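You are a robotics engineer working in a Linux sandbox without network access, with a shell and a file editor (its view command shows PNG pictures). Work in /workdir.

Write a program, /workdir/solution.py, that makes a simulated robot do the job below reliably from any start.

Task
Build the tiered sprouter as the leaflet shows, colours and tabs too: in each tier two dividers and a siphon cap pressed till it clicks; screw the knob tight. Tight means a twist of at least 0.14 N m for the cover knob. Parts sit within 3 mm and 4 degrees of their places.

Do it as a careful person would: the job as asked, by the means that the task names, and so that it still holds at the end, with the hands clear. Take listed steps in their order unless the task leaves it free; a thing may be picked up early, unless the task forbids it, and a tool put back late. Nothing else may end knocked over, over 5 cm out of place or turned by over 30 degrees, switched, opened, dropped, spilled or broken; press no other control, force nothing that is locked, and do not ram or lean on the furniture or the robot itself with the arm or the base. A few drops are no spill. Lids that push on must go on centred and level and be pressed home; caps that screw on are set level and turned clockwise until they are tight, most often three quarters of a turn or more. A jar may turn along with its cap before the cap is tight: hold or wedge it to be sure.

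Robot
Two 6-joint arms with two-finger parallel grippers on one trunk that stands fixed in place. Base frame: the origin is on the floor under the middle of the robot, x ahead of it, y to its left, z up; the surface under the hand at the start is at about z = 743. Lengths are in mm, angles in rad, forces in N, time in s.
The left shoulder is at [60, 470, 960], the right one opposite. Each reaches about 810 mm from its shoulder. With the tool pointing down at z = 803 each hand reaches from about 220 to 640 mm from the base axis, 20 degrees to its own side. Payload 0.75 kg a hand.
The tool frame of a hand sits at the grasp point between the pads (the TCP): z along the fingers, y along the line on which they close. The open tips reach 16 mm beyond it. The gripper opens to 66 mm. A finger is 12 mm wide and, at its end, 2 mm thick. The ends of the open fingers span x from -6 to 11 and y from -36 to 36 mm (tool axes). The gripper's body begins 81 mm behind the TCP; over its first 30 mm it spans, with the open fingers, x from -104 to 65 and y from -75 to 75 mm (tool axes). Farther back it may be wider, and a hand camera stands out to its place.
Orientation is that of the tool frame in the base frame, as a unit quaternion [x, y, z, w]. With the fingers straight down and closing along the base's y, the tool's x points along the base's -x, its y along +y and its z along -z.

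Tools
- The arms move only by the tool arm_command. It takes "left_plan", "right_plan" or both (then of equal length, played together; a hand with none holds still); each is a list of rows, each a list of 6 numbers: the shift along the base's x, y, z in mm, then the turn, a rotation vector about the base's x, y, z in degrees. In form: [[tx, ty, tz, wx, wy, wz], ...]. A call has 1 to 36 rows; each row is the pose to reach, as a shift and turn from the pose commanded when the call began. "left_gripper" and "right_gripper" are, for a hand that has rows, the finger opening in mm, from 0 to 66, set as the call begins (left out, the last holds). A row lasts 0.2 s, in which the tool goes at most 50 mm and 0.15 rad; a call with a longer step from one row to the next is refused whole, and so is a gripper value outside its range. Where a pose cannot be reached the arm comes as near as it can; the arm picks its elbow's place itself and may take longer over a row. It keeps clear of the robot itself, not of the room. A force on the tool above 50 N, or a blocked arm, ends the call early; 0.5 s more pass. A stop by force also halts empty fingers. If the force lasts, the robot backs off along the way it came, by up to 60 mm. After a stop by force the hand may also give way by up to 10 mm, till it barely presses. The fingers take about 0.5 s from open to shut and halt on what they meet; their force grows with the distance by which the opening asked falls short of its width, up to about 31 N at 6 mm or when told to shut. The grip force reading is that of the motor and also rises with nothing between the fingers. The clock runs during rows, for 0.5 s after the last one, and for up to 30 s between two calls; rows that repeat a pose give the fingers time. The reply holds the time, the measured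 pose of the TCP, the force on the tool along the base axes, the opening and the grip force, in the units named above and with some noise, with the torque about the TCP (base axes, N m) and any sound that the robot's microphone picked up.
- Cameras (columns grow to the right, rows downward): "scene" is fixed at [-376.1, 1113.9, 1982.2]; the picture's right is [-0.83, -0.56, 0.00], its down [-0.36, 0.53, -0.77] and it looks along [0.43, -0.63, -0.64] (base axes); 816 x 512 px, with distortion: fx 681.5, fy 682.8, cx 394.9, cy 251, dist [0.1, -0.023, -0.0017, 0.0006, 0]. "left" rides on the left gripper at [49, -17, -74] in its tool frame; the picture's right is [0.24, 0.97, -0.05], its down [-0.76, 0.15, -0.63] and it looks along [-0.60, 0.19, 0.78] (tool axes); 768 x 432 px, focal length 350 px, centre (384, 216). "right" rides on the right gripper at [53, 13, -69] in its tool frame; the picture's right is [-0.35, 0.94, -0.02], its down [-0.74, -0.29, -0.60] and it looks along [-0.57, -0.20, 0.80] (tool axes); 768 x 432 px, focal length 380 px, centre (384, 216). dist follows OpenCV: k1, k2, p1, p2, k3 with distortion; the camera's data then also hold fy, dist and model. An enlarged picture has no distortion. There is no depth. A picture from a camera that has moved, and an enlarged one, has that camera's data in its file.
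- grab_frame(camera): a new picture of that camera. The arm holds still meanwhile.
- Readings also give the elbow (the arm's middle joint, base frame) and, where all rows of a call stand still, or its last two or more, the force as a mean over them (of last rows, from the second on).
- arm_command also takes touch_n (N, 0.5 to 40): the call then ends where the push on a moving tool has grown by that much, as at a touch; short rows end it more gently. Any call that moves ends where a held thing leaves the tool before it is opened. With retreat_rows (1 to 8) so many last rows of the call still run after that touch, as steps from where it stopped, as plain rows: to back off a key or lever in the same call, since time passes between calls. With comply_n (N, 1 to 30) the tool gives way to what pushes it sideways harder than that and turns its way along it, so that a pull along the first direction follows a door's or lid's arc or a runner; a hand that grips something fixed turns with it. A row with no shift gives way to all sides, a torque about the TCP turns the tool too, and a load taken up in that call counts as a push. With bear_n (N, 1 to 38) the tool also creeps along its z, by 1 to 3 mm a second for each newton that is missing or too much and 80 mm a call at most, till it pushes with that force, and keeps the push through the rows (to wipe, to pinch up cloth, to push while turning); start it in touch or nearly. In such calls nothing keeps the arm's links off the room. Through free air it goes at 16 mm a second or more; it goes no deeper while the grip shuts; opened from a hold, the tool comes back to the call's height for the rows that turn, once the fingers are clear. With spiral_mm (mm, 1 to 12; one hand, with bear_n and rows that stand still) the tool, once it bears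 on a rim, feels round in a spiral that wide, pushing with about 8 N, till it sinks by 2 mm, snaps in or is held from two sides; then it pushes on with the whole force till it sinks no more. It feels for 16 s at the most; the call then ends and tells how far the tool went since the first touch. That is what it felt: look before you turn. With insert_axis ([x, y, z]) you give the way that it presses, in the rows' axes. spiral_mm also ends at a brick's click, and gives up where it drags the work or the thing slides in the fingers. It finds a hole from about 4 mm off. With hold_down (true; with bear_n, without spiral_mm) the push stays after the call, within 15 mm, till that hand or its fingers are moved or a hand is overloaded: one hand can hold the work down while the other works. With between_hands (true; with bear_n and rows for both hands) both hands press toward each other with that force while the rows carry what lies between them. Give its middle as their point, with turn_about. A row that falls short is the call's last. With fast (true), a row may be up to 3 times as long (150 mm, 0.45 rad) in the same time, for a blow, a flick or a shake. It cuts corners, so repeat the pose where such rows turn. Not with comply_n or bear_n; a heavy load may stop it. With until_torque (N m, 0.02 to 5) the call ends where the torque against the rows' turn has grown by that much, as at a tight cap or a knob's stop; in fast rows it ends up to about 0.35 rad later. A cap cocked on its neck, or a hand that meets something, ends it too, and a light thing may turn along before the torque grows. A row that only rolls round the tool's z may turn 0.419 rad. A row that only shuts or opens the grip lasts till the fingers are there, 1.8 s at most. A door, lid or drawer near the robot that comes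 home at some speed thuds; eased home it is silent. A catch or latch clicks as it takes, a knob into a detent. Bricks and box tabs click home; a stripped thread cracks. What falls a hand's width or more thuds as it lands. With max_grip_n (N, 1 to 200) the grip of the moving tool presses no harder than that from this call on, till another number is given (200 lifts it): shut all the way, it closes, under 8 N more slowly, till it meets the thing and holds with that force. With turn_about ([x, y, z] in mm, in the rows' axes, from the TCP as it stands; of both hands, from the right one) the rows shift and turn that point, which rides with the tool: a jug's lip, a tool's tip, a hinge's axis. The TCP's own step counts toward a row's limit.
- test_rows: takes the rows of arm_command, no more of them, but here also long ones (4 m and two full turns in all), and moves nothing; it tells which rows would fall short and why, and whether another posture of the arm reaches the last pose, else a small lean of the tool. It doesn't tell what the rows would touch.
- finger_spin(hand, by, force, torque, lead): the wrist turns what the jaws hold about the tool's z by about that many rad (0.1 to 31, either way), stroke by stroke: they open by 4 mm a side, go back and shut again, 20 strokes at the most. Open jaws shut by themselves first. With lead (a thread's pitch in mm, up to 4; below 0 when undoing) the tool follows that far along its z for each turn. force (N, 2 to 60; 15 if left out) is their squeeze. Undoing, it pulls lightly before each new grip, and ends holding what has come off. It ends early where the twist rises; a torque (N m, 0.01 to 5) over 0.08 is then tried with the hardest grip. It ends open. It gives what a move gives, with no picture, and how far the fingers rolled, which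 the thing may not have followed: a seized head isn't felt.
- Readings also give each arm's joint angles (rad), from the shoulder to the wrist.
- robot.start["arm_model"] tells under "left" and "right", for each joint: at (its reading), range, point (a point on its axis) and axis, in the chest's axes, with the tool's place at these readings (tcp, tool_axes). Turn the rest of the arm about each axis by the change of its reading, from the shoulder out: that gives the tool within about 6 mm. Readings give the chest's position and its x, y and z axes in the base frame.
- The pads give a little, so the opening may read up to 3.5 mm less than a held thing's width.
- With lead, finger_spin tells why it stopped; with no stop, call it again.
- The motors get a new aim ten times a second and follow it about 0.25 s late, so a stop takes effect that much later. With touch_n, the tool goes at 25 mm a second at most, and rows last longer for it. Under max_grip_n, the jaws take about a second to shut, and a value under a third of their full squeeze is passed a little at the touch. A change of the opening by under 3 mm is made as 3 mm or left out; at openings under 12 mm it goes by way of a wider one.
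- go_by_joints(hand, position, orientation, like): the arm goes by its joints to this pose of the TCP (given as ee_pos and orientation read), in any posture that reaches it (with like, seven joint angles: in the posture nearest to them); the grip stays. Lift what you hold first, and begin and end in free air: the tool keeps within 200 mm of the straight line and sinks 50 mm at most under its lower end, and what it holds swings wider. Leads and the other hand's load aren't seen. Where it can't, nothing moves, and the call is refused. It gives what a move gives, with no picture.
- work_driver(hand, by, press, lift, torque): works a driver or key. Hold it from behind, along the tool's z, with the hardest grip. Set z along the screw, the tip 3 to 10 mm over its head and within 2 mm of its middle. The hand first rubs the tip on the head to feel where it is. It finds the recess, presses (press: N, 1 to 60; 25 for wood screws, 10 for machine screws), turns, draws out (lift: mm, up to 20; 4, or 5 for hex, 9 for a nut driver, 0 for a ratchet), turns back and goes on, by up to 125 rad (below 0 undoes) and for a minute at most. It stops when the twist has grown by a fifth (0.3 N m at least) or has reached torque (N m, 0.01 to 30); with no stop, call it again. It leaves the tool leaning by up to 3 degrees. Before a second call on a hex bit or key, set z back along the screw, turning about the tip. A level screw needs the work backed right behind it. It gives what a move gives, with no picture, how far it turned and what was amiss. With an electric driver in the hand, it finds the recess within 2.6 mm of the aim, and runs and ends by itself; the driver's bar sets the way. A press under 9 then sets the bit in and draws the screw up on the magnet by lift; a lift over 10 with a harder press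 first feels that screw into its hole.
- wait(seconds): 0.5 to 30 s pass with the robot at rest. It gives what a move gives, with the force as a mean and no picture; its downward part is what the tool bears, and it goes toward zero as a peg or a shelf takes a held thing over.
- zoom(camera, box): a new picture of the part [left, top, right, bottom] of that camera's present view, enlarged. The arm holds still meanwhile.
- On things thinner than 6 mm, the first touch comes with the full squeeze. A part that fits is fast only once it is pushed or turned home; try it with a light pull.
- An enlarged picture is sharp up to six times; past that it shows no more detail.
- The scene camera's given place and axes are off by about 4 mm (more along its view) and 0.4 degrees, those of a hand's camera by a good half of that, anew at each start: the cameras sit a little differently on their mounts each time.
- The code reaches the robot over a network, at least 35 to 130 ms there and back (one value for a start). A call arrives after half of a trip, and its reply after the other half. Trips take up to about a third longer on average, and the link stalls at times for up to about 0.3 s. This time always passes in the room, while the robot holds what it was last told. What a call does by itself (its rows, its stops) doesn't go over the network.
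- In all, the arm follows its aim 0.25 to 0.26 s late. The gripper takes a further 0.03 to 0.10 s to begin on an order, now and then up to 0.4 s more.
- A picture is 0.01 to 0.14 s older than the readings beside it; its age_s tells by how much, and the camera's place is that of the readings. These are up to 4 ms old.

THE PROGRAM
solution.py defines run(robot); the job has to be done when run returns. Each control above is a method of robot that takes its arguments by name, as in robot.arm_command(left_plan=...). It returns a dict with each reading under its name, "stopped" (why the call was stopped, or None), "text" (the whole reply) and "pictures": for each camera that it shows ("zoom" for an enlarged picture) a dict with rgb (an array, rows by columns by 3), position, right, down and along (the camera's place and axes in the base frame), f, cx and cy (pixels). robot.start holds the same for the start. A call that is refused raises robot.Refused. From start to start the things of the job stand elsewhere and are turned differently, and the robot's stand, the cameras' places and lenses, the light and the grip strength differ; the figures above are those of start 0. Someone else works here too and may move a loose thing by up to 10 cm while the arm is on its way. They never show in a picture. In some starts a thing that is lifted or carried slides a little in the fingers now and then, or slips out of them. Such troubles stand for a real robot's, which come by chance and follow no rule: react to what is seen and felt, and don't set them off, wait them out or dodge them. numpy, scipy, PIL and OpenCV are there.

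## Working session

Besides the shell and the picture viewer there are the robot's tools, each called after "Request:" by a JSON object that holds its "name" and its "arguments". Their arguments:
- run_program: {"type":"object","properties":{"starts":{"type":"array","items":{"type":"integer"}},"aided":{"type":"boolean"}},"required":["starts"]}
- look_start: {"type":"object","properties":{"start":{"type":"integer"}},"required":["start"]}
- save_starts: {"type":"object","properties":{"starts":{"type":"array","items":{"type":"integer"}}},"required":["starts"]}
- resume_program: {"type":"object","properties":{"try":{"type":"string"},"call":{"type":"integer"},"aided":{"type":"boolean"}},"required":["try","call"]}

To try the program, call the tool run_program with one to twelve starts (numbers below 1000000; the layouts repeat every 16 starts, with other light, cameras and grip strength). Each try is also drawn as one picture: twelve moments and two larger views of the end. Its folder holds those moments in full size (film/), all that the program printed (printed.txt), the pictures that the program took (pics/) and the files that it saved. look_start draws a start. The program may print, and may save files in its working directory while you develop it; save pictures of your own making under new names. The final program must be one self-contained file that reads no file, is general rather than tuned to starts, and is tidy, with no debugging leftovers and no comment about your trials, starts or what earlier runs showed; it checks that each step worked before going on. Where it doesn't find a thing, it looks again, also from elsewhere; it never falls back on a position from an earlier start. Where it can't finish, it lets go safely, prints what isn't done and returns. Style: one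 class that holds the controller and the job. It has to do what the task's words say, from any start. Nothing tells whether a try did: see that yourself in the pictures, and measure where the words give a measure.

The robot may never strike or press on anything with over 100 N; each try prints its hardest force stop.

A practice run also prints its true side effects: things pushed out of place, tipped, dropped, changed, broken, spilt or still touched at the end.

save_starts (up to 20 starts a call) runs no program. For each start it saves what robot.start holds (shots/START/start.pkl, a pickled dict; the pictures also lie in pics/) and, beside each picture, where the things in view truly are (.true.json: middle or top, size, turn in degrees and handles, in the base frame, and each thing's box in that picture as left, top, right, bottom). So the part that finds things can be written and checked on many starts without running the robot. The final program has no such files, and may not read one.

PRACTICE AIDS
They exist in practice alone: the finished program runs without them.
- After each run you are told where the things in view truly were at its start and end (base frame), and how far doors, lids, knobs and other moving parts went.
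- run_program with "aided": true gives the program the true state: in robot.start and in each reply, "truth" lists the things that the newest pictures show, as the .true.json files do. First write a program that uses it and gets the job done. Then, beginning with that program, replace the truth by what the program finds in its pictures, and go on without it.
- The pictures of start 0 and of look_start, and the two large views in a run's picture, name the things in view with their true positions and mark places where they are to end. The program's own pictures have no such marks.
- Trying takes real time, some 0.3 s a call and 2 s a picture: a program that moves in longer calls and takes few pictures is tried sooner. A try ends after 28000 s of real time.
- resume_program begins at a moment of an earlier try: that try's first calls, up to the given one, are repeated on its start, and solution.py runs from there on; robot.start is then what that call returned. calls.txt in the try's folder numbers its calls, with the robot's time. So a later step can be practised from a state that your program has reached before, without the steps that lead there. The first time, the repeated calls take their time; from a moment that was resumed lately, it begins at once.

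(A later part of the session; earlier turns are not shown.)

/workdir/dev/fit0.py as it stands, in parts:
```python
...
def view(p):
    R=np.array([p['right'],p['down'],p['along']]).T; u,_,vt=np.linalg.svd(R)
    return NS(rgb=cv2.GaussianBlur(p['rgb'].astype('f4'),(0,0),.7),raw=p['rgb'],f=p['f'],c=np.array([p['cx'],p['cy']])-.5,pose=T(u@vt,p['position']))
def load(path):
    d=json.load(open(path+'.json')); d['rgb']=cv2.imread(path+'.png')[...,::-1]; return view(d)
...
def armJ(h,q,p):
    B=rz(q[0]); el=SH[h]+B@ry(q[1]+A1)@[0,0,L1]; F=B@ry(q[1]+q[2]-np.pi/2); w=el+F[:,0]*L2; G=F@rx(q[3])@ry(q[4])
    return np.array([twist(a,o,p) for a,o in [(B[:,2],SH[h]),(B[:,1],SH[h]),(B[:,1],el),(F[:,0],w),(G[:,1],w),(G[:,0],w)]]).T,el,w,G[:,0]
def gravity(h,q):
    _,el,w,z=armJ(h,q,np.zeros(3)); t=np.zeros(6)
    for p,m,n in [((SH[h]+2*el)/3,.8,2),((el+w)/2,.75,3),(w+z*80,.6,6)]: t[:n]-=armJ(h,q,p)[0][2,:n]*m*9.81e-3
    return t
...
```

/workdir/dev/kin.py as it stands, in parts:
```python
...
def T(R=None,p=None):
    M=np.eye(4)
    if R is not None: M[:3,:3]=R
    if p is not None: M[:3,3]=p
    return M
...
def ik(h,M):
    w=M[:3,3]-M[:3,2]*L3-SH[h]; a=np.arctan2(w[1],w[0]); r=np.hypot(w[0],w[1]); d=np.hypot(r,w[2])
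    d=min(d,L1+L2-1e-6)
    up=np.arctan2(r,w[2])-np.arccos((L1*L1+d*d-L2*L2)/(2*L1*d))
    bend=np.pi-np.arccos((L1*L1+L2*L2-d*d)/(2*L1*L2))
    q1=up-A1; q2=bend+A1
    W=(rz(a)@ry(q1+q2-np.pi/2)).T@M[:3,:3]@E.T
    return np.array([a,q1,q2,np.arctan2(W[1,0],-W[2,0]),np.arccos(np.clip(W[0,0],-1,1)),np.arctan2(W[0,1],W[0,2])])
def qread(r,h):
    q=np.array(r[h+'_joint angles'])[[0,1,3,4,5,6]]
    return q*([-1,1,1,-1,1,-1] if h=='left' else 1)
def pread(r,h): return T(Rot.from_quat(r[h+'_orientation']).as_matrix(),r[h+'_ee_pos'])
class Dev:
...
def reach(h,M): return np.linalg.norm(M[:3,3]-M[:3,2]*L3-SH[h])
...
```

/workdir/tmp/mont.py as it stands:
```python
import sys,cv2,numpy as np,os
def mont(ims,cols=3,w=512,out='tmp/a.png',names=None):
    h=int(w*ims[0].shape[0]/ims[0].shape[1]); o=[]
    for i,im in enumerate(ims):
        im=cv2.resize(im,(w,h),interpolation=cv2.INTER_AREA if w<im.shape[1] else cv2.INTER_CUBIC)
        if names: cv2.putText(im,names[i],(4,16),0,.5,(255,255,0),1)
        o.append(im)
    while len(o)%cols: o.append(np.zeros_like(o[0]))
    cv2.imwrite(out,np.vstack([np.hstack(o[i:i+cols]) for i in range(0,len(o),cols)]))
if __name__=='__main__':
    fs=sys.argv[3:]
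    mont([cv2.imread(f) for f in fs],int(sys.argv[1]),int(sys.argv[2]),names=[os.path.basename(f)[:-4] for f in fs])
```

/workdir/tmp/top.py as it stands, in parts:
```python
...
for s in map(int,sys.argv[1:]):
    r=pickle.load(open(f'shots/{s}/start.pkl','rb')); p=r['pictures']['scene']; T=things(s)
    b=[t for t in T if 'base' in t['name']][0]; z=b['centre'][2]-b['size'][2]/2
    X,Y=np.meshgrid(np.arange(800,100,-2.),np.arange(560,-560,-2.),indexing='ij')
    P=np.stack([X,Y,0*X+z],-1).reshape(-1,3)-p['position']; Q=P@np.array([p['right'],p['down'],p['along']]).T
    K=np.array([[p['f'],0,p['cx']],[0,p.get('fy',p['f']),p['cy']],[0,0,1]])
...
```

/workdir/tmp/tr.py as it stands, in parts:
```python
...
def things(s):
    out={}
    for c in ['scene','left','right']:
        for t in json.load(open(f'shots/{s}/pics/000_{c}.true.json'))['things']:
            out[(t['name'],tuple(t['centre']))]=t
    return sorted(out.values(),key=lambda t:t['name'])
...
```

View /workdir/tmp/a.png

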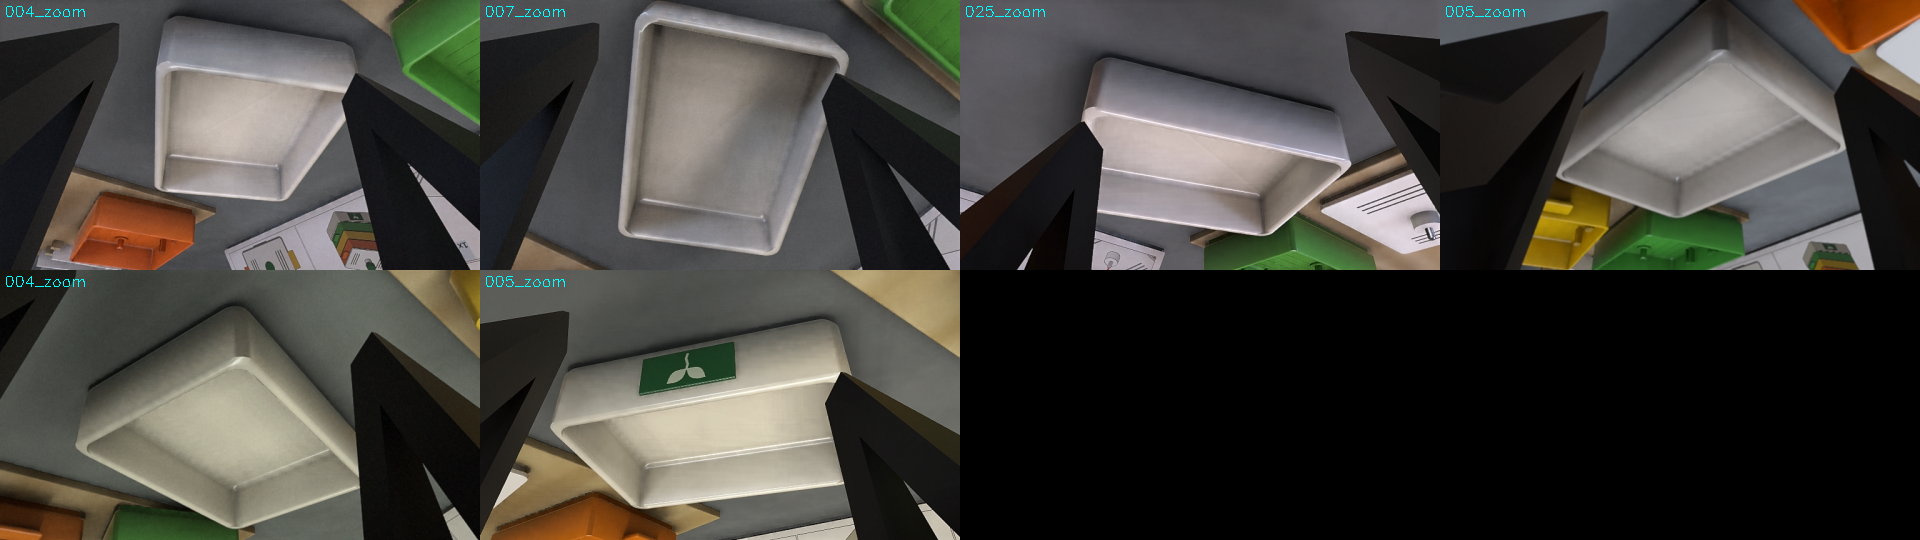

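```bash
cd /workdir; cat > dev/p1.py <<'E'
"""Builds the tiered sprouter.

Wire models of the parts are fitted to the hand cameras' pictures. One Kalman filter holds the parts' poses, their
common size and the errors of both arms and cameras. One hand sets each part in while the other one watches from the
side. Lengths are in mm, angles in rad; poses are 4 x 4 matrices, and a part's origin is the middle of its underside.
"""
from types import SimpleNamespace as Record

import cv2
import numpy as np
from numpy import pi, radians
from numpy.linalg import inv, norm
from scipy.spatial import ConvexHull
from scipy.spatial.transform import Rotation

X, Y, Z = 0, 1, 2


# ---------------------------------------------------------------- geometry

def turn(axis, angle):
    """Rotations about a coordinate axis, one for each angle."""
    pose = np.zeros(np.shape(angle) + (4, 4))
    i, j = (axis + 1) % 3, (axis + 2) % 3
    pose[..., axis, axis] = pose[..., 3, 3] = 1
    pose[..., i, i] = pose[..., j, j] = np.cos(angle)
    pose[..., j, i] = np.sin(angle)
    pose[..., i, j] = -pose[..., j, i]
    return pose


def shift(x=0., y=0., z=0.):
    """Translations, one for each set of coordinates."""
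    pose = np.zeros(np.broadcast(x, y, z).shape + (4, 4)) + np.eye(4)
    pose[..., X, 3], pose[..., Y, 3], pose[..., Z, 3] = x, y, z
    return pose


def rigid(axes, position):
    u, _, vt = np.linalg.svd(axes)
    pose = shift(*position)
    pose[:3, :3] = u @ vt
    return pose


def product(*factors):
    """All products of one pose from each factor."""
    poses = np.eye(4)[None]
    for factor in factors:
        poses = (poses[:, None] @ np.reshape(factor, (-1, 4, 4))).reshape(-1, 4, 4)
    return poses


def nudged(pose, change):
    """The pose shifted by change[:3] and turned about its own origin by change[3:]."""
    moved = pose.copy()
    moved[:3, 3] += change[:3]
    moved[:3, :3] = cv2.Rodrigues(np.array(change[3:], float))[0] @ pose[:3, :3]
    return moved


def change_between(start, end):
    return np.r_[end[:3, 3] - start[:3, 3], Rotation.from_matrix(end[:3, :3] @ start[:3, :3].T).as_rotvec()]


def apply(pose, points):
    points = np.asarray(points, float)
    offset = pose[..., None, :3, 3] if points.ndim > 1 else pose[..., :3, 3]
    return points @ np.swapaxes(pose[..., :3, :3], -1, -2) + offset


def unit(vectors):
    return vectors / np.maximum(norm(vectors, axis=-1, keepdims=True), 1e-9)


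def ramp(value, zero, one):
    return np.clip((value - zero) / (one - zero), 0, 1)


def around(count):
    return np.arange(count) * 2 * pi / count


def lean(pose):
    """Angle between a pose's z axis and the upward direction."""
    return np.arccos(np.clip(pose[..., Z, Z], -1, 1))


def twists(axes, points):
    """Columns (velocity at the room's origin, spin) of unit turns about the given axes through the given points."""
    return np.vstack([np.cross(points, axes).T, axes.T])


# ---------------------------------------------------------------- arms

SHOULDERS = {'left': np.array([60., 470., 960.]), 'right': np.array([60., -470., 960.])}
UPPER_ARM, FOREARM, HAND = np.hypot(300, 59.55), 300., 199.7
CROOK = np.arctan2(59.55, 300)
STRETCH = 598.
JOINT_AXES = (Z, Y, Y, X, Y, X)
LOWEST_JOINTS = np.array([-2., -1.6, .2, -1.7, .3, -2.95])
HIGHEST_JOINTS = np.array([2., 1.19, 3.05, 1.7, 2.13, 2.95])
OPEN = 66.
TIP = np.array([2.5, 0., 16.])
DOWN = turn(Y, pi)


def links(shoulder, joints):
    """Frames of the six joints and, last, of the tool."""
    q = np.moveaxis(joints, -1, 0)
    frames = [shift(*shoulder) @ turn(Z, q[0])]
    for step in (turn(Y, q[1] + CROOK), shift(z=UPPER_ARM) @ turn(Y, q[2] - CROOK - pi / 2),
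                 shift(FOREARM) @ turn(X, q[3]), turn(Y, q[4]), turn(X, q[5]), turn(Y, pi / 2) @ shift(z=HAND)):
        frames.append(frames[-1] @ step)
    return frames


def joint_twists(frames):
    return twists(np.array([frame[:3, axis] for frame, axis in zip(frames, JOINT_AXES)]),
                  np.array([frame[:3, 3] for frame in frames[:6]]))


def levers(frames):
    """How far the hand's weight hangs out from each joint, as a share of the most."""
    tool = frames[-1][..., :3, 3]
    arms = [np.cross(frame[..., :3, axis], frame[..., :3, 3] - tool)[..., Z] for frame, axis in zip(frames, JOINT_AXES)]
    return np.stack(arms, -1) / (600, 600, 400, 200, 200, 200)


def joints_for(shoulder, pose):
    """Joint angles for tool poses (as near as the arm's length allows), and the stretch that the poses ask for."""
    wrist = pose[..., :3, 3] - HAND * pose[..., :3, Z] - shoulder
    stretch = norm(wrist, axis=-1)
    span = np.clip(stretch, 20, STRETCH + 4)
    waist = np.arctan2(wrist[..., Y], wrist[..., X])
    slope = np.arctan2(norm(wrist[..., :2], axis=-1), wrist[..., Z])
    slope -= np.arccos((UPPER_ARM ** 2 + span ** 2 - FOREARM ** 2) / (2 * UPPER_ARM * span))
    bend = np.arccos((span ** 2 - UPPER_ARM ** 2 - FOREARM ** 2) / (2 * UPPER_ARM * FOREARM))
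    rest = turn(Y, pi / 2 - slope - bend) @ turn(Z, -waist) @ pose @ turn(Y, -pi / 2)
    return np.stack([waist, slope - CROOK, bend + CROOK, np.arctan2(rest[..., 1, 0], -rest[..., 2, 0]),
                     np.arccos(np.clip(rest[..., 0, 0], -1, 1)), np.arctan2(rest[..., 0, 1], rest[..., 0, 2])],
                    -1), stretch


def finger_section(depth, side):
    """Corners of a finger's cross-section at some depth from its tip, with the pad at y = 0."""
    wide = min(depth, 56)
    return [[x, side * y, TIP[Z] - depth] for x in (-2.7 - .43 * wide, 7.5 + .31 * wide)
            for y in (.07 * depth, 1.8 + .45 * wide)]


def hand_spheres(opening, camera):
    """Middles (in the tool frame) and radii of spheres that cover the fingers, the gripper's body and its cameras."""
    spheres = [[0, y, -94, 22] for y in (-60, -30, 0, 30, 60)]
    spheres += [[0, 0, -135, 36], [0, 0, -190, 42], [-78, 0, -130, 36], [*apply(camera, (0, 0, -9)), 15]]
    for side in (-1, 1):
        for depth in (0, 4, 8, 13, 19, 26, 34, 44, 56, 70):
            corners = np.array(finger_section(depth, side)) + (0, side * opening / 2, 0)
            spheres += [[*point, 0] for point in (*corners, (corners[1] + corners[3]) / 2)]
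    return np.array(spheres)


# ---------------------------------------------------------------- the parts, at their nominal size

def rounded(half_x, half_y, radius, z, x=0.):
    """Outline of a rectangle with round corners, anticlockwise from above."""
    return np.array([[x + sx * (half_x - radius) + radius * np.cos(a), sy * (half_y - radius) + radius * np.sin(a), z]
                     for k, (sx, sy) in enumerate([(1, 1), (-1, 1), (-1, -1), (1, -1)])
                     for a in np.linspace(0, pi / 2, 5) + k * pi / 2])


def circle(radius, z, x=0., count=40):
    return np.c_[x + radius * np.cos(around(count)), radius * np.sin(around(count)), np.full(count, z)]


def lathe(*profile, x=0., count=40):
    return np.vstack([circle(radius, z, x, count) for radius, z in profile])


def slab(half_x, half_y, radius, low, high, bevel, x=0.):
    """Corner points of a block with round corners and bevelled edges."""
    steps = [(bevel * (1 - np.cos(a)), bevel * (1 - np.sin(a))) for a in radians([0, 30, 60, 90])]
    return np.vstack([rounded(half_x - inset, half_y - inset, max(radius - inset, .01), z, x)
                      for inset, rise in steps for z in (low + rise, high - rise)])


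def block(xs, ys, zs):
    return np.array([[x, y, z] for x in xs for y in ys for z in zs], float)


def tray(half_x, half_y, wall, low, floor, high):
    """Floor and four walls as blocks."""
    xs, ys = (2 - half_x, half_x - 2), (2 - half_y, half_y - 2)
    return ([block(xs, ys, (low, floor))]
            + [block(xs, (side * half_y, side * (half_y - wall)), (low, high)) for side in (-1, 1)]
            + [block((side * half_x, side * (half_x - wall)), ys, (low, high)) for side in (-1, 1)])


def outline(points, tone=None, sure=True):
    """The silhouette of a convex body. Edges that are not sure may be missing in a good picture."""
    return Record(points=points, closed=True, convex=True, tone=tone, sure=sure)


def border(points, tone=None, sure=True, closed=True):
    """A line on a surface, with the tone (the part's own if left out) on its left-hand side."""
    return Record(points=np.array(points, float), closed=closed, convex=False, tone=tone, sure=sure)


def shape(edges, solids, margin=-.5, **traits):
    """A model: edges to look for, and convex solids that hide things (grown by the margin) and stand in the way."""
    faces = [np.unique(ConvexHull(points).equations.round(5), axis=0) for points in solids]
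    corners = np.vstack(solids)
    return Record(edges=edges, solids=solids, margin=margin, planes=np.vstack(faces), corners=corners,
                  starts=np.cumsum([0] + [len(planes) for planes in faces[:-1]]), height=corners[:, Z].max(),
                  radius=norm(corners - (0, 0, corners[:, Z].max() / 2), axis=1).max(), **traits)


def pinches(places, tilts):
    """Tool poses with the fingertips' lowest point at the places, closing along their y, tilted about that axis."""
    tilts = radians(tilts)
    return product(places, shift(z=5 * abs(np.sin(tilts))) @ turn(Y, tilts), DOWN @ shift(*-TIP))


def finger(side):
    line = np.array([[18.3, 17.5, -19], [7.5, 1.8, 16], [7.5, 0, 16], [-2.7, 0, 16], [-17.7, 2.4, -19]]) * (1, side, 1)
    body = np.vstack([finger_section(depth, side) for depth in (0, 56, 75)])
    return shape([border(line[::side], closed=False)], [body], margin=1.5)


BOTH_WAYS = turn(Z, [0, pi])
UPRIGHT = np.eye(4)
TILTS = (-32, -24, -16, -8, 0, 8, 16, 24, 32)
STEM_X, SLOT_X = 50.1, 24.
LABEL = np.array([[-26, -59.6, 8], [26, -59.6, 8], [26, -59.6, 32], [-26, -59.6, 32]])

BASE = shape(
    [outline(slab(78, 58, 6, 0, 42, 1.5))],
    tray(78, 58, 5, 0, 4, 42),
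    stances=[UPRIGHT], twins=BOTH_WAYS, cell=3., yaws=around(72)[:36], entry=0., across=5.5, gape=26.,
    grips=pinches(product(BOTH_WAYS, [shift(0, 55.3, 19), shift(75.3, 0, 19) @ turn(Z, pi / 2)], BOTH_WAYS), TILTS))
TIER = shape(
    [outline(slab(75, 55, 6, 6, 40, 1)), outline(slab(71.7, 51.7, 2, 0, 9, 1.5), sure=False),
     outline(slab(10, 20, 1.5, 31, 35, 1.5, 83), sure=False), border(circle(2, 22, STEM_X)[::-1], sure=False)],
    tray(75, 55, 2.4, 6, 8, 40) + [block((-71, 71), (-51, 51), (0, 8)), block((74, 93), (-20, 20), (31, 35))],
    stances=[UPRIGHT], twins=UPRIGHT[None], cell=3., yaws=around(72), entry=6., across=2.4, gape=22.,
    grips=pinches(product([shift(0, 53.8, 19), shift(0, -53.8, 19), shift(-73.8, 0, 19) @ turn(Z, pi / 2)], BOTH_WAYS),
                  TILTS))
COVER = shape(
    [border(rounded(74.8, 54.8, 6, 10))] + [border(rounded(1, 30, .01, 10, x)[::-1]) for x in (-56, -48, -40, 40, 48, 56)],
    [block((-73, 73), (-53, 53), (0, 10)), lathe((11, 9), (11, 21), count=12), lathe((3.5, 20), (3.5, 31), count=8)],
    stances=[UPRIGHT], twins=BOTH_WAYS, cell=3., yaws=around(72)[:36], entry=6., across=22., gape=42.,
    grips=pinches(turn(Z, around(16)) @ shift(z=11.5), TILTS[1:-1]))
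DIVIDER = shape(
    [border(rounded(2, 51.3, .01, 24)), outline(block((-2, 2), (-51.3, 51.3), (0, 24)), sure=False)],
    [block((-2, 2), (-51.3, 51.3), (0, 24))],
    stances=[UPRIGHT], twins=BOTH_WAYS, cell=1.4, yaws=around(180)[:90], entry=32., across=4., gape=17.,
    grips=pinches(product(shift(0, (-16, 0, 16), 10), turn(Z, [-pi / 2, pi / 2])), TILTS))
CAP = shape(
    [outline(lathe((8, 0), (8, 18), (6, 20))), border(circle(4, 0), 'light')],
    [lathe((8, 0), (8, 18), (6, 20), count=12)],
    stances=[UPRIGHT, shift(-10, 0, 8) @ turn(Y, pi / 2), shift(z=20) @ DOWN], twins=None, cell=.8, yaws=around(24),
    entry=12., across=16., gape=30., grips=pinches(turn(Z, around(16)) @ shift(z=10), TILTS))
KNOB = shape(
    [outline(lathe((14.3, 3), (15, 4), (15, 17), (14.4, 18.4), (13, 19)))],
    [lathe((14.3, 3), (15, 4), (15, 17), (13, 19), count=12), lathe((9, 0), (9, 4), count=8)],
    stances=[UPRIGHT, shift(-10, 0, 15) @ turn(Y, pi / 2), shift(z=19) @ DOWN], twins=None, cell=1., yaws=around(24),
    entry=10., across=30., gape=48., grips=pinches(turn(Z, around(16)) @ shift(-TIP[X], 0, 6), TILTS))
FINGERS = {side: finger(side) for side in (-1, 1)}


def depth_in(model, points):
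    """How far points in the model's frame lie outside its solids (a lower bound; below zero inside)."""
    heights = points @ model.planes[:, :3].T + model.planes[:, 3]
    return np.maximum.reduceat(heights, model.starts, axis=-1).min(-1)


def hidden_by(model, points, eye):
    """Which points the model's solids hide from the eye; all in the model's frame."""
    normals, offsets = model.planes[:, :3], model.planes[:, 3] - model.margin
    near, far = points @ normals.T + offsets, eye @ normals.T + offsets
    crossing = near / (near - far + 1e-12)
    enters = np.maximum.reduceat(np.where(near > 0, np.where(far > 0, 2, crossing), 0), model.starts, axis=1)
    leaves = np.minimum.reduceat(np.where((near <= 0) & (far > 0), crossing, 1), model.starts, axis=1)
    return (enters < leaves).any(1)


# ---------------------------------------------------------------- pictures

HUES = {'green': (105, 22, .3), 'yellow': (46, 12, .52), 'orange': (22, 11, .52), 'red': (-3, 15, .5),
        'dark green': (132, 24, .25)}


def tone_measures(rgb, tone):
    """For each pixel: how surely it has the tone (0 to 1), and a value that drops where the tone ends."""
    hue, saturation, value = np.moveaxis(cv2.cvtColor(np.ascontiguousarray(rgb, 'f4'), cv2.COLOR_RGB2HSV), -1, 0)
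    if tone == 'white':
        return ramp(saturation, .42, .26) * ramp(value, 25, 50), .6 * np.log(value + 20) - saturation
    if tone == 'light':
        return np.ones_like(value), np.log(value + 10)
    if tone == 'black':
        return ramp(value, 75, 50), -np.log(value + 10)
    middle, width, least = HUES[tone]
    off = abs((hue - middle + 180) % 360 - 180)
    return (ramp(off, width + 3, width - 3) * ramp(saturation, least - .08, least + .08) * ramp(value, 12, 30),
            saturation * value / (value + 10) * ramp(off, width + 14, width - 6))


def project(view, points):
    """Pixels and camera coordinates of points in the room."""
    local = apply(inv(view.pose), points)
    return view.centre + view.f * local[..., :2] / np.maximum(local[..., 2:], 1), local


def in_picture(view, pixels, margin=3):
    return ((pixels > margin) & (pixels < np.array(view.size) - 1 - margin)).all(-1)


def edge_points(model, eye, focal, spacing):
    """Points along the model's edges, so many pixels apart as seen from the eye: places, directions, edge numbers."""
    segments, numbers = [], []
    for number, edge in enumerate(model.edges):
        points = edge.points
        if edge.convex:
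            ahead = unit(np.clip(eye, points.min(0), points.max(0)) - eye)
            right = unit(np.cross(ahead, (.3, .5, .81)))
            local = (points - eye) @ np.array([right, np.cross(ahead, right), ahead]).T
            flat = 1000 * local[:, :2] / np.maximum(local[:, 2:], .1)
            points = points[cv2.convexHull(flat.astype('f4'), clockwise=True, returnPoints=False)[:, 0]]
        pairs = np.stack([points, np.roll(points, -1, 0)], 1)[:None if edge.closed else -1]
        segments.append(pairs)
        numbers += [number] * len(pairs)
    first, last = np.moveaxis(np.vstack(segments) - eye, 1, 0)
    lengths = norm(unit(first) - unit(last), axis=1) * focal + 1e-9
    ends = np.cumsum(lengths)
    along = np.arange(spacing / 2, ends[-1], np.clip(ends[-1] / 120, 1.5, spacing))
    i = np.searchsorted(ends, along)
    share = 1 - (ends[i] - along) / lengths[i]
    near, far = share * norm(first[i], axis=1), (1 - share) * norm(last[i], axis=1)
    steps = last[i] - first[i]
    return eye + first[i] + steps * (near / (near + far))[:, None], unit(steps), np.array(numbers)[i]


def edge_evidence(rgb, pixels, normals, tones, reach):
    """Along each outward normal, pixel by pixel: how much it looks like the end of the tone, and where exactly."""
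    steps = np.arange(-reach - 6, reach + 7)
    profile = 0
    for aside in (-1.6, 0, 1.6):
        grid = (pixels + aside * normals[:, ::-1] * (1, -1))[:, None] + normals[:, None] * steps[:, None]
        profile += cv2.remap(rgb, grid.astype('f4'), None, cv2.INTER_LINEAR, borderMode=cv2.BORDER_REPLICATE) / 3

    def at(values, offset):
        return values[:, 6 + offset:7 + offset + 2 * reach]

    slope = 2 * norm(np.gradient(profile, axis=1), axis=2)
    before, here, after = at(slope, -1), at(slope, 0), at(slope, 1)
    places = steps[6:-6] + np.clip((before - after) / (2 * np.minimum(before + after - 2 * here, -1e-3)), -.5, .5)
    sure, level = np.zeros((2,) + slope.shape)
    for tone in set(tones):
        sure[tones == tone], level[tones == tone] = tone_measures(profile[tones == tone], tone)
    drop = sum(weight * (at(level, -k) - at(level, k)) for k, weight in enumerate((.25, .25, .2, .1, .1, .1), 1))
    drop = np.clip(drop / np.clip(.8 * drop.max(1, keepdims=True), .12, .45), 0, 1)
    peaks = (here >= before) & (here > after)
    return peaks * here ** 2 / (here ** 2 + 50) * np.maximum(at(sure, -4), at(sure, -2)) * drop ** 2, places


def best_slide(evidence, normals, reach):
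    """The shift in the picture that brings most points of an outline onto edges."""
    width = 2 * (reach // 10) + 3
    spread = cv2.blur(cv2.dilate(evidence.astype('f4'), np.ones((1, width))), (width, 1))
    slides = np.mgrid[-reach:reach + 1:2, -reach:reach + 1:2].reshape(2, -1).T
    slides = slides[norm(slides, axis=1) <= reach]
    votes = spread[np.arange(len(normals)), np.rint(slides @ normals.T).astype(int) + reach].sum(1)
    return slides[np.argmax(votes * (1 - .2 * (slides ** 2).sum(1) / reach ** 2))]


def support(weights, normals):
    """The share of an outline that was found, weighing the direction in which least of it was found."""
    if len(weights) < 8:
        return 0.
    facing = (normals @ np.array([np.cos(around(16)[:8]), np.sin(around(16)[:8])])) ** 4
    return (weights.mean() + ((weights @ facing + weights.mean()) / (facing.sum(0) + 1)).min()) / 2


def fill_hull(image, points, value):
    hull = cv2.convexHull(np.rint(np.clip(points, -4000, 4000) * 8).astype('i4'))
    cv2.fillConvexPoly(image, hull, value, shift=3)


def from_above(view, image, low, high, cell, z):
    """The image as it would lie on the level z between two corners (x, y): rows run along x, columns along y."""
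    x, y = np.meshgrid(np.arange(low[X], high[X], cell), np.arange(low[Y], high[Y], cell), indexing='ij')
    pixels = project(view, np.dstack([x, y, np.full_like(x, z)]))[0]
    return cv2.remap(image.astype('f4'), np.clip(pixels, -9, 9999).astype('f4'), None, cv2.INTER_LINEAR)


E
cat > tmp/fing.py <<'E'
import sys,glob,pickle; sys.path[:0]=['tmp','dev']
from p1 import *
from mont import mont
np.set_printoptions(precision=2,suppress=True,linewidth=200)
D=[]
for f in sorted(glob.glob('shots/*/start.pkl')):
    r=pickle.load(open(f,'rb'))
    for h in SHOULDERS:
        p=r['pictures'][h]; tool=rigid(Rotation.from_quat(r[h+'_orientation']).as_matrix(),r[h+'_ee_pos'])
        M=inv(tool)@rigid(np.array([p['right'],p['down'],p['along']]).T,p['position'])
        D.append(Record(h=h,home=M,x=np.zeros(6),f=p['f'],centre=np.array([p['cx'],p['cy']])-.5,size=(768,432),rgb=cv2.GaussianBlur(p['rgb'].astype('f4'),(0,0),.7),w=r[h+'_width']))
line=FINGERS[1].edges[0].points.copy(); l0=line.copy()
U=np.r_[np.linspace(.02,.97,20),1.5,np.linspace(2.15,2.85,6),np.linspace(3.05,3.98,20)]; I=U.astype(int); F=U-I
def pts(v,line,x):
    v.pose=nudged(v.home,x); o=[];n=[]
    for s in (-1,1):
        L=(line+(0,v.w/2,0))*(1,s,1); P=L[I]+(L[I+1]-L[I])*F[:,None]; uv=project(v,P)[0]; d=unit(project(v,P+(L[I+1]-L[I])*.01*s)[0]-uv); o.append(uv); n.append(np.c_[-d[:,1],d[:,0]])
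    return np.vstack(o),np.vstack(n)*float(sys.argv[1])
sg=np.array([2.5]*3+[.004]*3); sl=np.array([[5,5,.001],[3,1,.3],[3,.01,.01],[3,.01,.01],[5,5,.001]]).ravel()
if len(sys.argv)>2: sl=np.where(sl==.001,sl,3)
for it,R in enumerate((30,20,10,6,4,4,3,3)):
    A=np.diag(1/sl**2); b=A@(l0-line).ravel(); keep=[]; rs=[]
    for v in D:
        uv,n=pts(v,line,v.x); ev,pl=edge_evidence(v.rgb,uv,n,np.array(['black']*len(uv)),R); sl_=n@best_slide(ev,n,R) if R>5 else 0*n[:,0]
        w=ev*np.exp(-(pl-sl_[:,None])**2/2/(R/3)**2); W=w.sum(1)*in_picture(v,uv); e=(w*pl).sum(1)/(w.sum(1)+1e-9); W=W/(W+.15)
        Jx=np.array([((pts(v,line,v.x+d*1e-4)[0]-uv)*n).sum(1)/1e-4 for d in np.eye(6)]).T
        Jl=np.array([((pts(v,line+d.reshape(5,3)*1e-3,v.x)[0]-uv)*n).sum(1)/1e-3 for d in np.eye(15)]).T
        C=inv(Jx.T@(Jx*W[:,None])+np.diag(1/sg**2)); B=Jl.T@(Jx*W[:,None]); g=Jx.T@(W*e)-v.x/sg**2
        A+=Jl.T@(Jl*W[:,None])-B@C@B.T; b+=Jl.T@(W*e)-B@C@g; keep.append((C,B,g)); rs.append((W.mean(),np.sqrt((W*e*e).sum()/W.sum())))
    d=np.linalg.solve(A,b); line=line+d.reshape(5,3)
    for v,(C,B,g) in zip(D,keep): v.x=v.x+C@(g-B.T@d)
    print(R,np.mean(rs,0),np.min(rs,0))
print(line)
for h in SHOULDERS: xs=np.array([v.x for v in D if v.h==h])*[1,1,1,1e3,1e3,1e3]; print(h,xs.mean(0),xs.std(0))
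ims=[]
for v in D[:6]:
    im=(255*(v.rgb[...,::-1]/255)**.6).astype('u1').copy()
    for p in pts(v,line,v.x)[0]: cv2.circle(im,tuple(np.rint(p).astype(int).tolist()),1,(0,0,255),-1)
    ims.append(im)
mont(ims,3,640)
E
python3 tmp/fing.py 1 | tail -9; python3 tmp/fing.py -1 | tail -9
```

```text
3 [0.86 0.15] [0.68 0.07]
3 [0.86 0.14] [0.69 0.07]
[[ 15.47  17.08 -19.  ]
 [  8.18   2.23  16.22]
 [  8.71   0.    16.  ]
 [ -1.49  -0.    16.  ]
 [-13.76   3.31 -19.  ]]
left [-0.27 -0.69  1.3   0.09 -0.03 -0.78] [1.53 1.23 2.11 1.74 1.86 2.18]
right [ 0.21  0.73 -0.01 -0.66  0.17  0.72] [1.63 1.56 2.   1.93 1.65 2.07]
3 [0.05 1.02] [0.01 0.44]
3 [0.04 1.05] [0.01 0.42]
[[ 11.81  22.3  -19.  ]
 [  5.75  -1.01  15.88]
 [  8.81   0.    16.  ]
 [ -3.81   0.    16.  ]
 [-25.28   6.77 -19.  ]]
left [ 0.25  5.09  0.95 -0.89  0.24 -1.02] [3.39 3.58 3.19 1.27 0.99 1.51]
right [-0.12 -2.74  1.05  0.71  0.01  0.21] [2.76 4.13 2.31 0.98 0.51 1.29]
```

```bash
cd /workdir; python3 - <<'E'
import sys; sys.path[:0]=['tmp','dev']
from fit0 import *
np.set_printoptions(precision=2,suppress=True,linewidth=200)
for f in ['005_start0','010_start0','010_start1','010_start2','010_start13']:
  L=pickle.load(open(f'runs/{f}/log.pkl','rb')); D=[]
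  for e in L:
    if 'h' in e:
        h=e['h']; r=e['r']; q=qread(r,h); c=ik(h,e['cmd']); J=armJ(h,q,np.array(r[h+'_ee_pos']))[0]
        tau=J.T@np.r_[np.array(r[h+'_force'])/1e3,r[h+'_torque']]
        D.append((tau,q-c,gravity(h,q),reach(h,e['cmd'])))
  D=[d for d in D if d[3]<560]
  t,e,g=[np.array([d[i] for d in D]) for i in range(3)]; print(f,len(D))
  for j in range(6):
    A=np.c_[t[:,j],g[:,j] if j in (1,) else 0*g[:,j],np.ones(len(t))]; k=np.linalg.lstsq(A,e[:,j],rcond=None)[0]
    print('  ',j,'K',round(1/k[0],1),k[1:]*1e3,'res',(np.std(e[:,j]-A@k)*1e3).round(1),'tau',np.percentile(t[:,j],[5,50,95]))
E
```

```text
005_start0 110
   0 K 252.2 [0.   0.51] res 2.7 tau [-0.37 -0.02  0.47]
   1 K -552.7 [ 0.05 20.83] res 13.9 tau [-1.02  0.4   1.6 ]
   2 K 256.0 [0.   8.76] res 3.8 tau [-2.34  0.6   2.96]
   3 K 261.2 [ 0.   -1.27] res 2.9 tau [-0.16  0.    0.21]
   4 K -446.3 [ 0.   -3.04] res 4.5 tau [-1.39 -0.09  1.89]
   5 K 24.1 [ 0.   -2.16] res 4.7 tau [-0.05 -0.    0.04]
010_start0 94
   0 K 256.7 [0.   0.21] res 2.2 tau [-0.29 -0.    0.29]
   1 K 100.0 [0.76 9.28] res 11.3 tau [-1.25 -0.25  1.58]
   2 K 192.7 [0.   5.35] res 4.2 tau [-2.02 -0.29  2.59]
   3 K 128.7 [ 0.   -0.96] res 2.2 tau [-0.19  0.    0.22]
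   4 K -2246.6 [ 0.   -0.73] res 5.1 tau [-1.2  -0.05  1.6 ]
   5 K 27.6 [0.  0.3] res 3.9 tau [-0.05  0.    0.05]
010_start1 81
   0 K 426.1 [ 0.   -0.82] res 3.4 tau [-0.33 -0.03  0.33]
   1 K 83.8 [1.82 8.9 ] res 11.8 tau [-1.26 -0.21  1.54]
   2 K 248.9 [0.   3.37] res 5.1 tau [-2.02 -0.36  1.87]
   3 K 103.0 [ 0.   -0.46] res 2.4 tau [-0.23 -0.02  0.23]
   4 K 871.1 [0.   1.49] res 4.8 tau [-1.45 -0.08  1.03]
   5 K 14.6 [ 0.   -0.06] res 3.6 tau [-0.05 -0.    0.05]
010_start2 81
   0 K 162.0 [0.   0.13] res 3.0 tau [-0.33 -0.03  0.3 ]
   1 K 95.6 [1.98 5.65] res 9.8 tau [-1.13 -0.42  1.75]
   2 K 195.5 [0.  5.4] res 3.6 tau [-1.98 -0.75  2.26]
   3 K 118.7 [ 0.   -0.51] res 2.3 tau [-0.21 -0.03  0.22]
   4 K 437.4 [0.   0.81] res 4.8 tau [-1.11 -0.1   1.02]
   5 K 13.1 [ 0.   -0.01] res 4.3 tau [-0.06 -0.01  0.05]
010_start13 81
   0 K 108.3 [0.   0.26] res 3.0 tau [-0.28 -0.02  0.34]
   1 K 72.5 [1.56 8.57] res 10.7 tau [-1.14 -0.31  1.61]
   2 K 228.9 [0.   5.36] res 4.5 tau [-2.   -0.6   1.57]
   3 K 187.3 [ 0.   -0.27] res 2.9 tau [-0.18 -0.01  0.25]
   4 K 1383.0 [0.  0.6] res 6.1 tau [-1.12 -0.19  0.88]
   5 K 18.1 [0.   0.74] res 4.1 tau [-0.05 -0.    0.06]
```

```bash
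cd /workdir; python3 - <<'E'
s=open('dev/p1.py').read()
s=s.replace("TIP = np.array([2.5, 0., 16.])","TIP = np.array([3.4, 0., 16.])")
s=s.replace("for x in (-2.7 - .43 * wide, 7.5 + .31 * wide)","for x in (-1.6 - .4 * wide, 8.5 + .28 * wide)")
s=s.replace("for y in (.07 * depth, 1.8 + .45 * wide)]","for y in (.08 * depth, 2.1 + .44 * wide)]")
s=s.replace("[[18.3, 17.5, -19], [7.5, 1.8, 16], [7.5, 0, 16], [-2.7, 0, 16], [-17.7, 2.4, -19]]","[[15.5, 17.1, -19], [8.2, 2.2, 16.2], [8.7, 0, 16], [-1.5, 0, 16], [-13.8, 3.3, -19]]")
s=s.replace("""    tool = frames[-1][..., :3, 3]
    arms = [np.cross(frame[..., :3, axis], frame[..., :3, 3] - tool)[..., Z] for frame, axis in zip(frames, JOINT_AXES)]
    return np.stack(arms, -1) / (600, 600, 400, 200, 200, 200)""","""    hand = apply(frames[-1], (0, 0, -140))
    arms = [frame[..., X, axis] * (frame[..., Y, 3] - hand[..., Y]) - frame[..., Y, axis] * (frame[..., X, 3] - hand[..., X])
            for frame, axis in zip(frames, JOINT_AXES)]
    return np.stack(arms, -1) / (600, 600, 300, 60, 60, 60)


def resting_lags(shoulder, joints):
    \"\"\"Where each joint comes to rest against its command, having moved up and having moved down.\"\"\"
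    load = levers(links(shoulder, joints))
    return (1e-3 * ((-2.5, -8, -1.5, -2.5, -3.5, -3) + load * (0, 15, 0, 0, 0, 0)),
            1e-3 * ((2.5, 4, 8, 2.5, 4.5, 3) + load * (0, 48, 8, 0, 0, 0)))""")
s=s.replace('''    """Tool poses with the fingertips' lowest point at the places, closing along their y, tilted about that axis."""''','''    """Poses of the fingertips with their lowest point at the places, closing along their y and tilted about it."""''')
s=s.replace("turn(Y, tilts), DOWN @ shift(*-TIP))","turn(Y, tilts), DOWN)").replace("turn(Z, around(16)) @ shift(-TIP[X], 0, 6), TILTS))","turn(Z, around(16)) @ shift(z=6), TILTS) @ shift(TIP[X]))")
s=s.replace("OPEN = 66.","STIFFNESS = 1e3 * np.array([43, 265, 227, 78, 37, 10])\nOPEN = 66.")
open('dev/p1.py','w').write(s)
E
cat > dev/p2.py <<'E'
MAP_LOW, MAP_HIGH, MAP_CELL = np.array([160., -600.]), np.array([800., 620.]), 4.
TABLE, BOARD = 1, 2


class Builder:
    """Finds the parts, plans the moves and builds the sprouter."""

    def __init__(self, robot):
        self.robot = robot
        self.state, self.covariance = np.zeros(0), np.zeros((0, 0))
        self.unknowns([.05])
        self.table = self.node(None, shift(z=743), (0, 0, 9, 0, 0, 0))
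        self.board = self.node(self.table, shift(z=8.2), (0, 0, .5, 0, 0, 0))
        self.left, self.right = self.arms = [self.new_arm(name) for name in SHOULDERS]
        self.base = self.part('base', BASE, 'white')
        self.tiers = [self.part(f'{colour} tier', TIER, colour) for colour in ('green', 'yellow', 'orange')]
        self.cover = self.part('cover', COVER, 'white')
        self.dividers = [self.part(f'divider {n}', DIVIDER, 'white') for n in range(1, 7)]
        self.caps = [self.part(f'siphon cap {n}', CAP, 'red') for n in range(1, 4)]
        self.knob = self.part('knob', KNOB, 'dark green')
        self.large = [*self.tiers, self.cover, self.base]
        self.parts = [*self.large, *self.dividers, *self.caps, self.knob]
        self.ground_votes = np.zeros((3, *np.ceil((MAP_HIGH - MAP_LOW) / MAP_CELL).astype(int)))
        self.reply = robot.start
        self.read(robot.start)

    # ------------------------------------------------------------ what is known

    def unknowns(self, deviations):
        """Adds entries to the filter's state and returns their indices."""
        at = np.arange(len(deviations)) + len(self.state)
        self.state = np.pad(self.state, (0, len(at)))
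        self.covariance = np.pad(self.covariance, (0, len(at)))
        self.covariance[at, at] = np.square(deviations)
        return at

    def node(self, parent, home, deviations=(0,) * 6, name=None, **traits):
        """A frame that rides on its parent: at its home, but for six entries of the state."""
        at = self.unknowns(deviations)
        return Record(name=name or f'frame {at[0]}', parent=parent, home=home, at=at, **traits)

    def part(self, name, model, tone):
        return self.node(self.table, np.eye(4), name=name, model=model, tone=tone, known=False, fitted=False,
                         sized=True)

    def new_arm(self, name):
        start, picture = self.robot.start, self.robot.start['pictures'][name]
        tool = rigid(Rotation.from_quat(start[f'{name}_orientation']).as_matrix(), start[f'{name}_ee_pos'])
        mount = inv(tool) @ rigid(np.transpose([picture[k] for k in ('right', 'down', 'along')]), picture['position'])
        ray = unit(TIP - mount[:3, 3])
        side = unit(np.cross((0, 1, 0), ray))
        arm = self.node(None, np.eye(4), WANDER, name, shoulder=SHOULDERS[name], joints=None, aim=None, held=None,
                        bias=np.zeros(6), opening=OPEN, width=OPEN, force=np.zeros(3), f=picture['f'],
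                        gaze=rigid(np.transpose([side, np.cross(ray, side), ray]), mount[:3, 3]))
        arm.errors = self.unknowns([.015, .015, .02, .05, .05, .05] + [0, .01, .01, .005, .005, 0] + [8, 8, 8])
        arm.camera = self.node(arm, mount, (1.8, 1.8, 2.2, .003, .003, .003))
        arm.fingers = {side: self.node(arm, np.eye(4), (.3, .2, .3, 0, 0, 0), model=model, tone='black', sized=False)
                       for side, model in FINGERS.items()}
        return arm

    def size(self, thing=None):
        """The parts' size against the nominal one."""
        return 1 + self.state[0] if thing is None or thing.sized else 1.

    def sized(self, poses):
        poses = np.array(poses)
        poses[..., :3, 3] *= self.size()
        return poses

    def frame(self, node):
        """A node's pose in the room, and the twist that each entry of the state gives it."""
        outer, motion = np.eye(4), np.zeros((6, len(self.state)))
        if node.parent:
            outer, motion = self.frame(node.parent)
        elif node in self.arms:
            offsets, sag, stand = np.split(self.state[node.errors], [6, 12])
            frames = links(node.shoulder + stand, node.joints + offsets + sag * node.load)
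            outer, columns = frames[-1], joint_twists(frames)
            motion[:, node.errors] = np.c_[columns, columns * node.load, np.eye(6, 3)]
        pose = outer @ nudged(node.home, self.state[node.at])
        motion[:3, node.at[:3]] = outer[:3, :3]
        motion[:, node.at[3:]] = twists(outer[:3, :3].T, pose[:3, 3])
        return pose, motion

    def pose(self, node):
        return self.frame(node)[0]

    def placing(self, thing, pose=None):
        """Takes the model's points into the room."""
        return (self.pose(thing) if pose is None else pose) @ np.diag([self.size(thing)] * 3 + [1])

    def middle(self, thing, pose=None):
        return apply(self.placing(thing, pose), (0, 0, thing.model.height / 2))

    def level(self, surface):
        return self.pose(surface)[Z, 3]

    def put(self, thing, parent, pose, deviations, pivot=None):
        """From now on the thing rides on the parent, about at this pose."""
        thing.parent, thing.home, thing.known = parent, inv(self.pose(parent)) @ pose, True
        self.state[thing.at] = self.covariance[thing.at] = self.covariance[:, thing.at] = 0
        self.loosen(thing, deviations, pivot)

    def loosen(self, thing, deviations, pivot=None):
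        """The thing may have shifted, and turned about the pivot or its middle, by so much (in its parent's axes)."""
        pivot = self.middle(thing) if pivot is None else pivot
        lever = (self.pose(thing)[:3, 3] - pivot) @ self.pose(thing.parent)[:3, :3]
        spread = np.eye(6)
        spread[:3, 3:] = np.cross(np.eye(3), lever).T
        spread *= deviations
        self.covariance[np.ix_(thing.at, thing.at)] += spread @ spread.T

    def remember(self, thing):
        return self.state.copy(), self.covariance.copy(), thing.parent, thing.home, getattr(thing, 'known', True)

    def recall(self, thing, memory):
        state, covariance, thing.parent, thing.home, thing.known = memory
        self.state, self.covariance = state.copy(), covariance.copy()

    def known(self, things=None):
        return [thing for thing in (self.parts if things is None else things) if thing.known]

    # ------------------------------------------------------------ seeing

    def look(self, arm, things=(), margin=15.):
        """A picture of the arm's camera, enlarged round the things."""
        view = Record(arm=arm, pose=self.pose(arm.camera), f=arm.f, centre=np.array([384., 216.]), size=(768, 432))
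        box = None
        if things:
            pixels, local = project(view, np.vstack([apply(self.placing(t), t.model.corners) for t in things]))
            pad = margin * view.f / np.maximum(local[:, 2:], 30)
            low, high = np.clip([(pixels - pad).min(0), (pixels + pad).max(0)], 0, view.size)
            half = view.centre * max(.2, *((high - low) / view.size))
            middle = np.clip((low + high) / 2, half, view.size - half)
            if half[0] < 350:
                box = np.rint([*(middle - half), *(middle + half)]).astype(int).tolist()
        reply = self.robot.zoom(camera=arm.name, box=box) if box else self.robot.grab_frame(camera=arm.name)
        picture = reply['pictures']['zoom' if box else arm.name]
        view.rgb = cv2.GaussianBlur(np.asarray(picture['rgb'], 'f4'), (0, 0), .7)
        view.f, view.size = picture['f'], view.rgb.shape[1::-1]
        view.centre = np.array([picture['cx'], picture['cy']]) - .5
        return view

    def occluders(self):
        return self.known() + [finger for arm in self.arms for finger in arm.fingers.values()]

    def in_sight(self, view, points):
        """Which points of the room lie in the picture with nothing known in front of them."""
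        view.pose = self.pose(view.arm.camera)
        eye = view.pose[:3, 3]
        pixels, local = project(view, points)
        seen = in_picture(view, pixels) & (local[:, Z] > 10)
        rays = unit(points - eye)
        for other in self.occluders():
            placing = self.placing(other)
            if seen.any() and norm(np.cross(rays[seen], placing[:3, 3] - eye), axis=1).min() < 1.5 * other.model.radius:
                seen[seen] = ~hidden_by(other.model, apply(inv(placing), points[seen]), apply(inv(placing), eye))
        return seen

    def sight(self, view, thing):
        """The points of the thing's edges that the view should show."""
        placing, edges = self.placing(thing), thing.model.edges
        eye = apply(inv(placing), self.pose(view.arm.camera)[:3, 3])
        points, directions, numbers = edge_points(thing.model, eye, view.f, 6)
        seen = self.in_sight(view, apply(placing, points))
        sure = np.array([edge.sure for edge in edges])[numbers]
        pixels, onward = (project(view, apply(placing, p[seen]))[0] for p in (points, points + .1 * directions))
        return Record(view=view, thing=thing, points=points[seen], pixels=pixels, numbers=numbers[seen],
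                      normals=unit(onward - pixels)[:, ::-1] * (-1, 1), sure=sure[seen], share=seen[sure].mean(),
                      tones=np.array([edge.tone or thing.tone for edge in edges])[numbers[seen]])

    def slopes(self, sight):
        """How far the sight's points now lie along their normals, how that changes with the state, and px per mm."""
        view, size = sight.view, self.size(sight.thing)
        (pose, own), (view.pose, camera) = self.frame(sight.thing), self.frame(view.arm.camera)
        places = apply(pose, sight.points * size)
        pixels, local = project(view, places)
        scale = view.f / np.maximum(local[:, Z], 1)
        pull = np.c_[sight.normals, -(sight.normals * (pixels - view.centre)).sum(1) / view.f]
        pull = pull * scale[:, None] @ view.pose[:3, :3].T
        slopes = np.c_[pull, np.cross(places, pull)] @ (own - camera)
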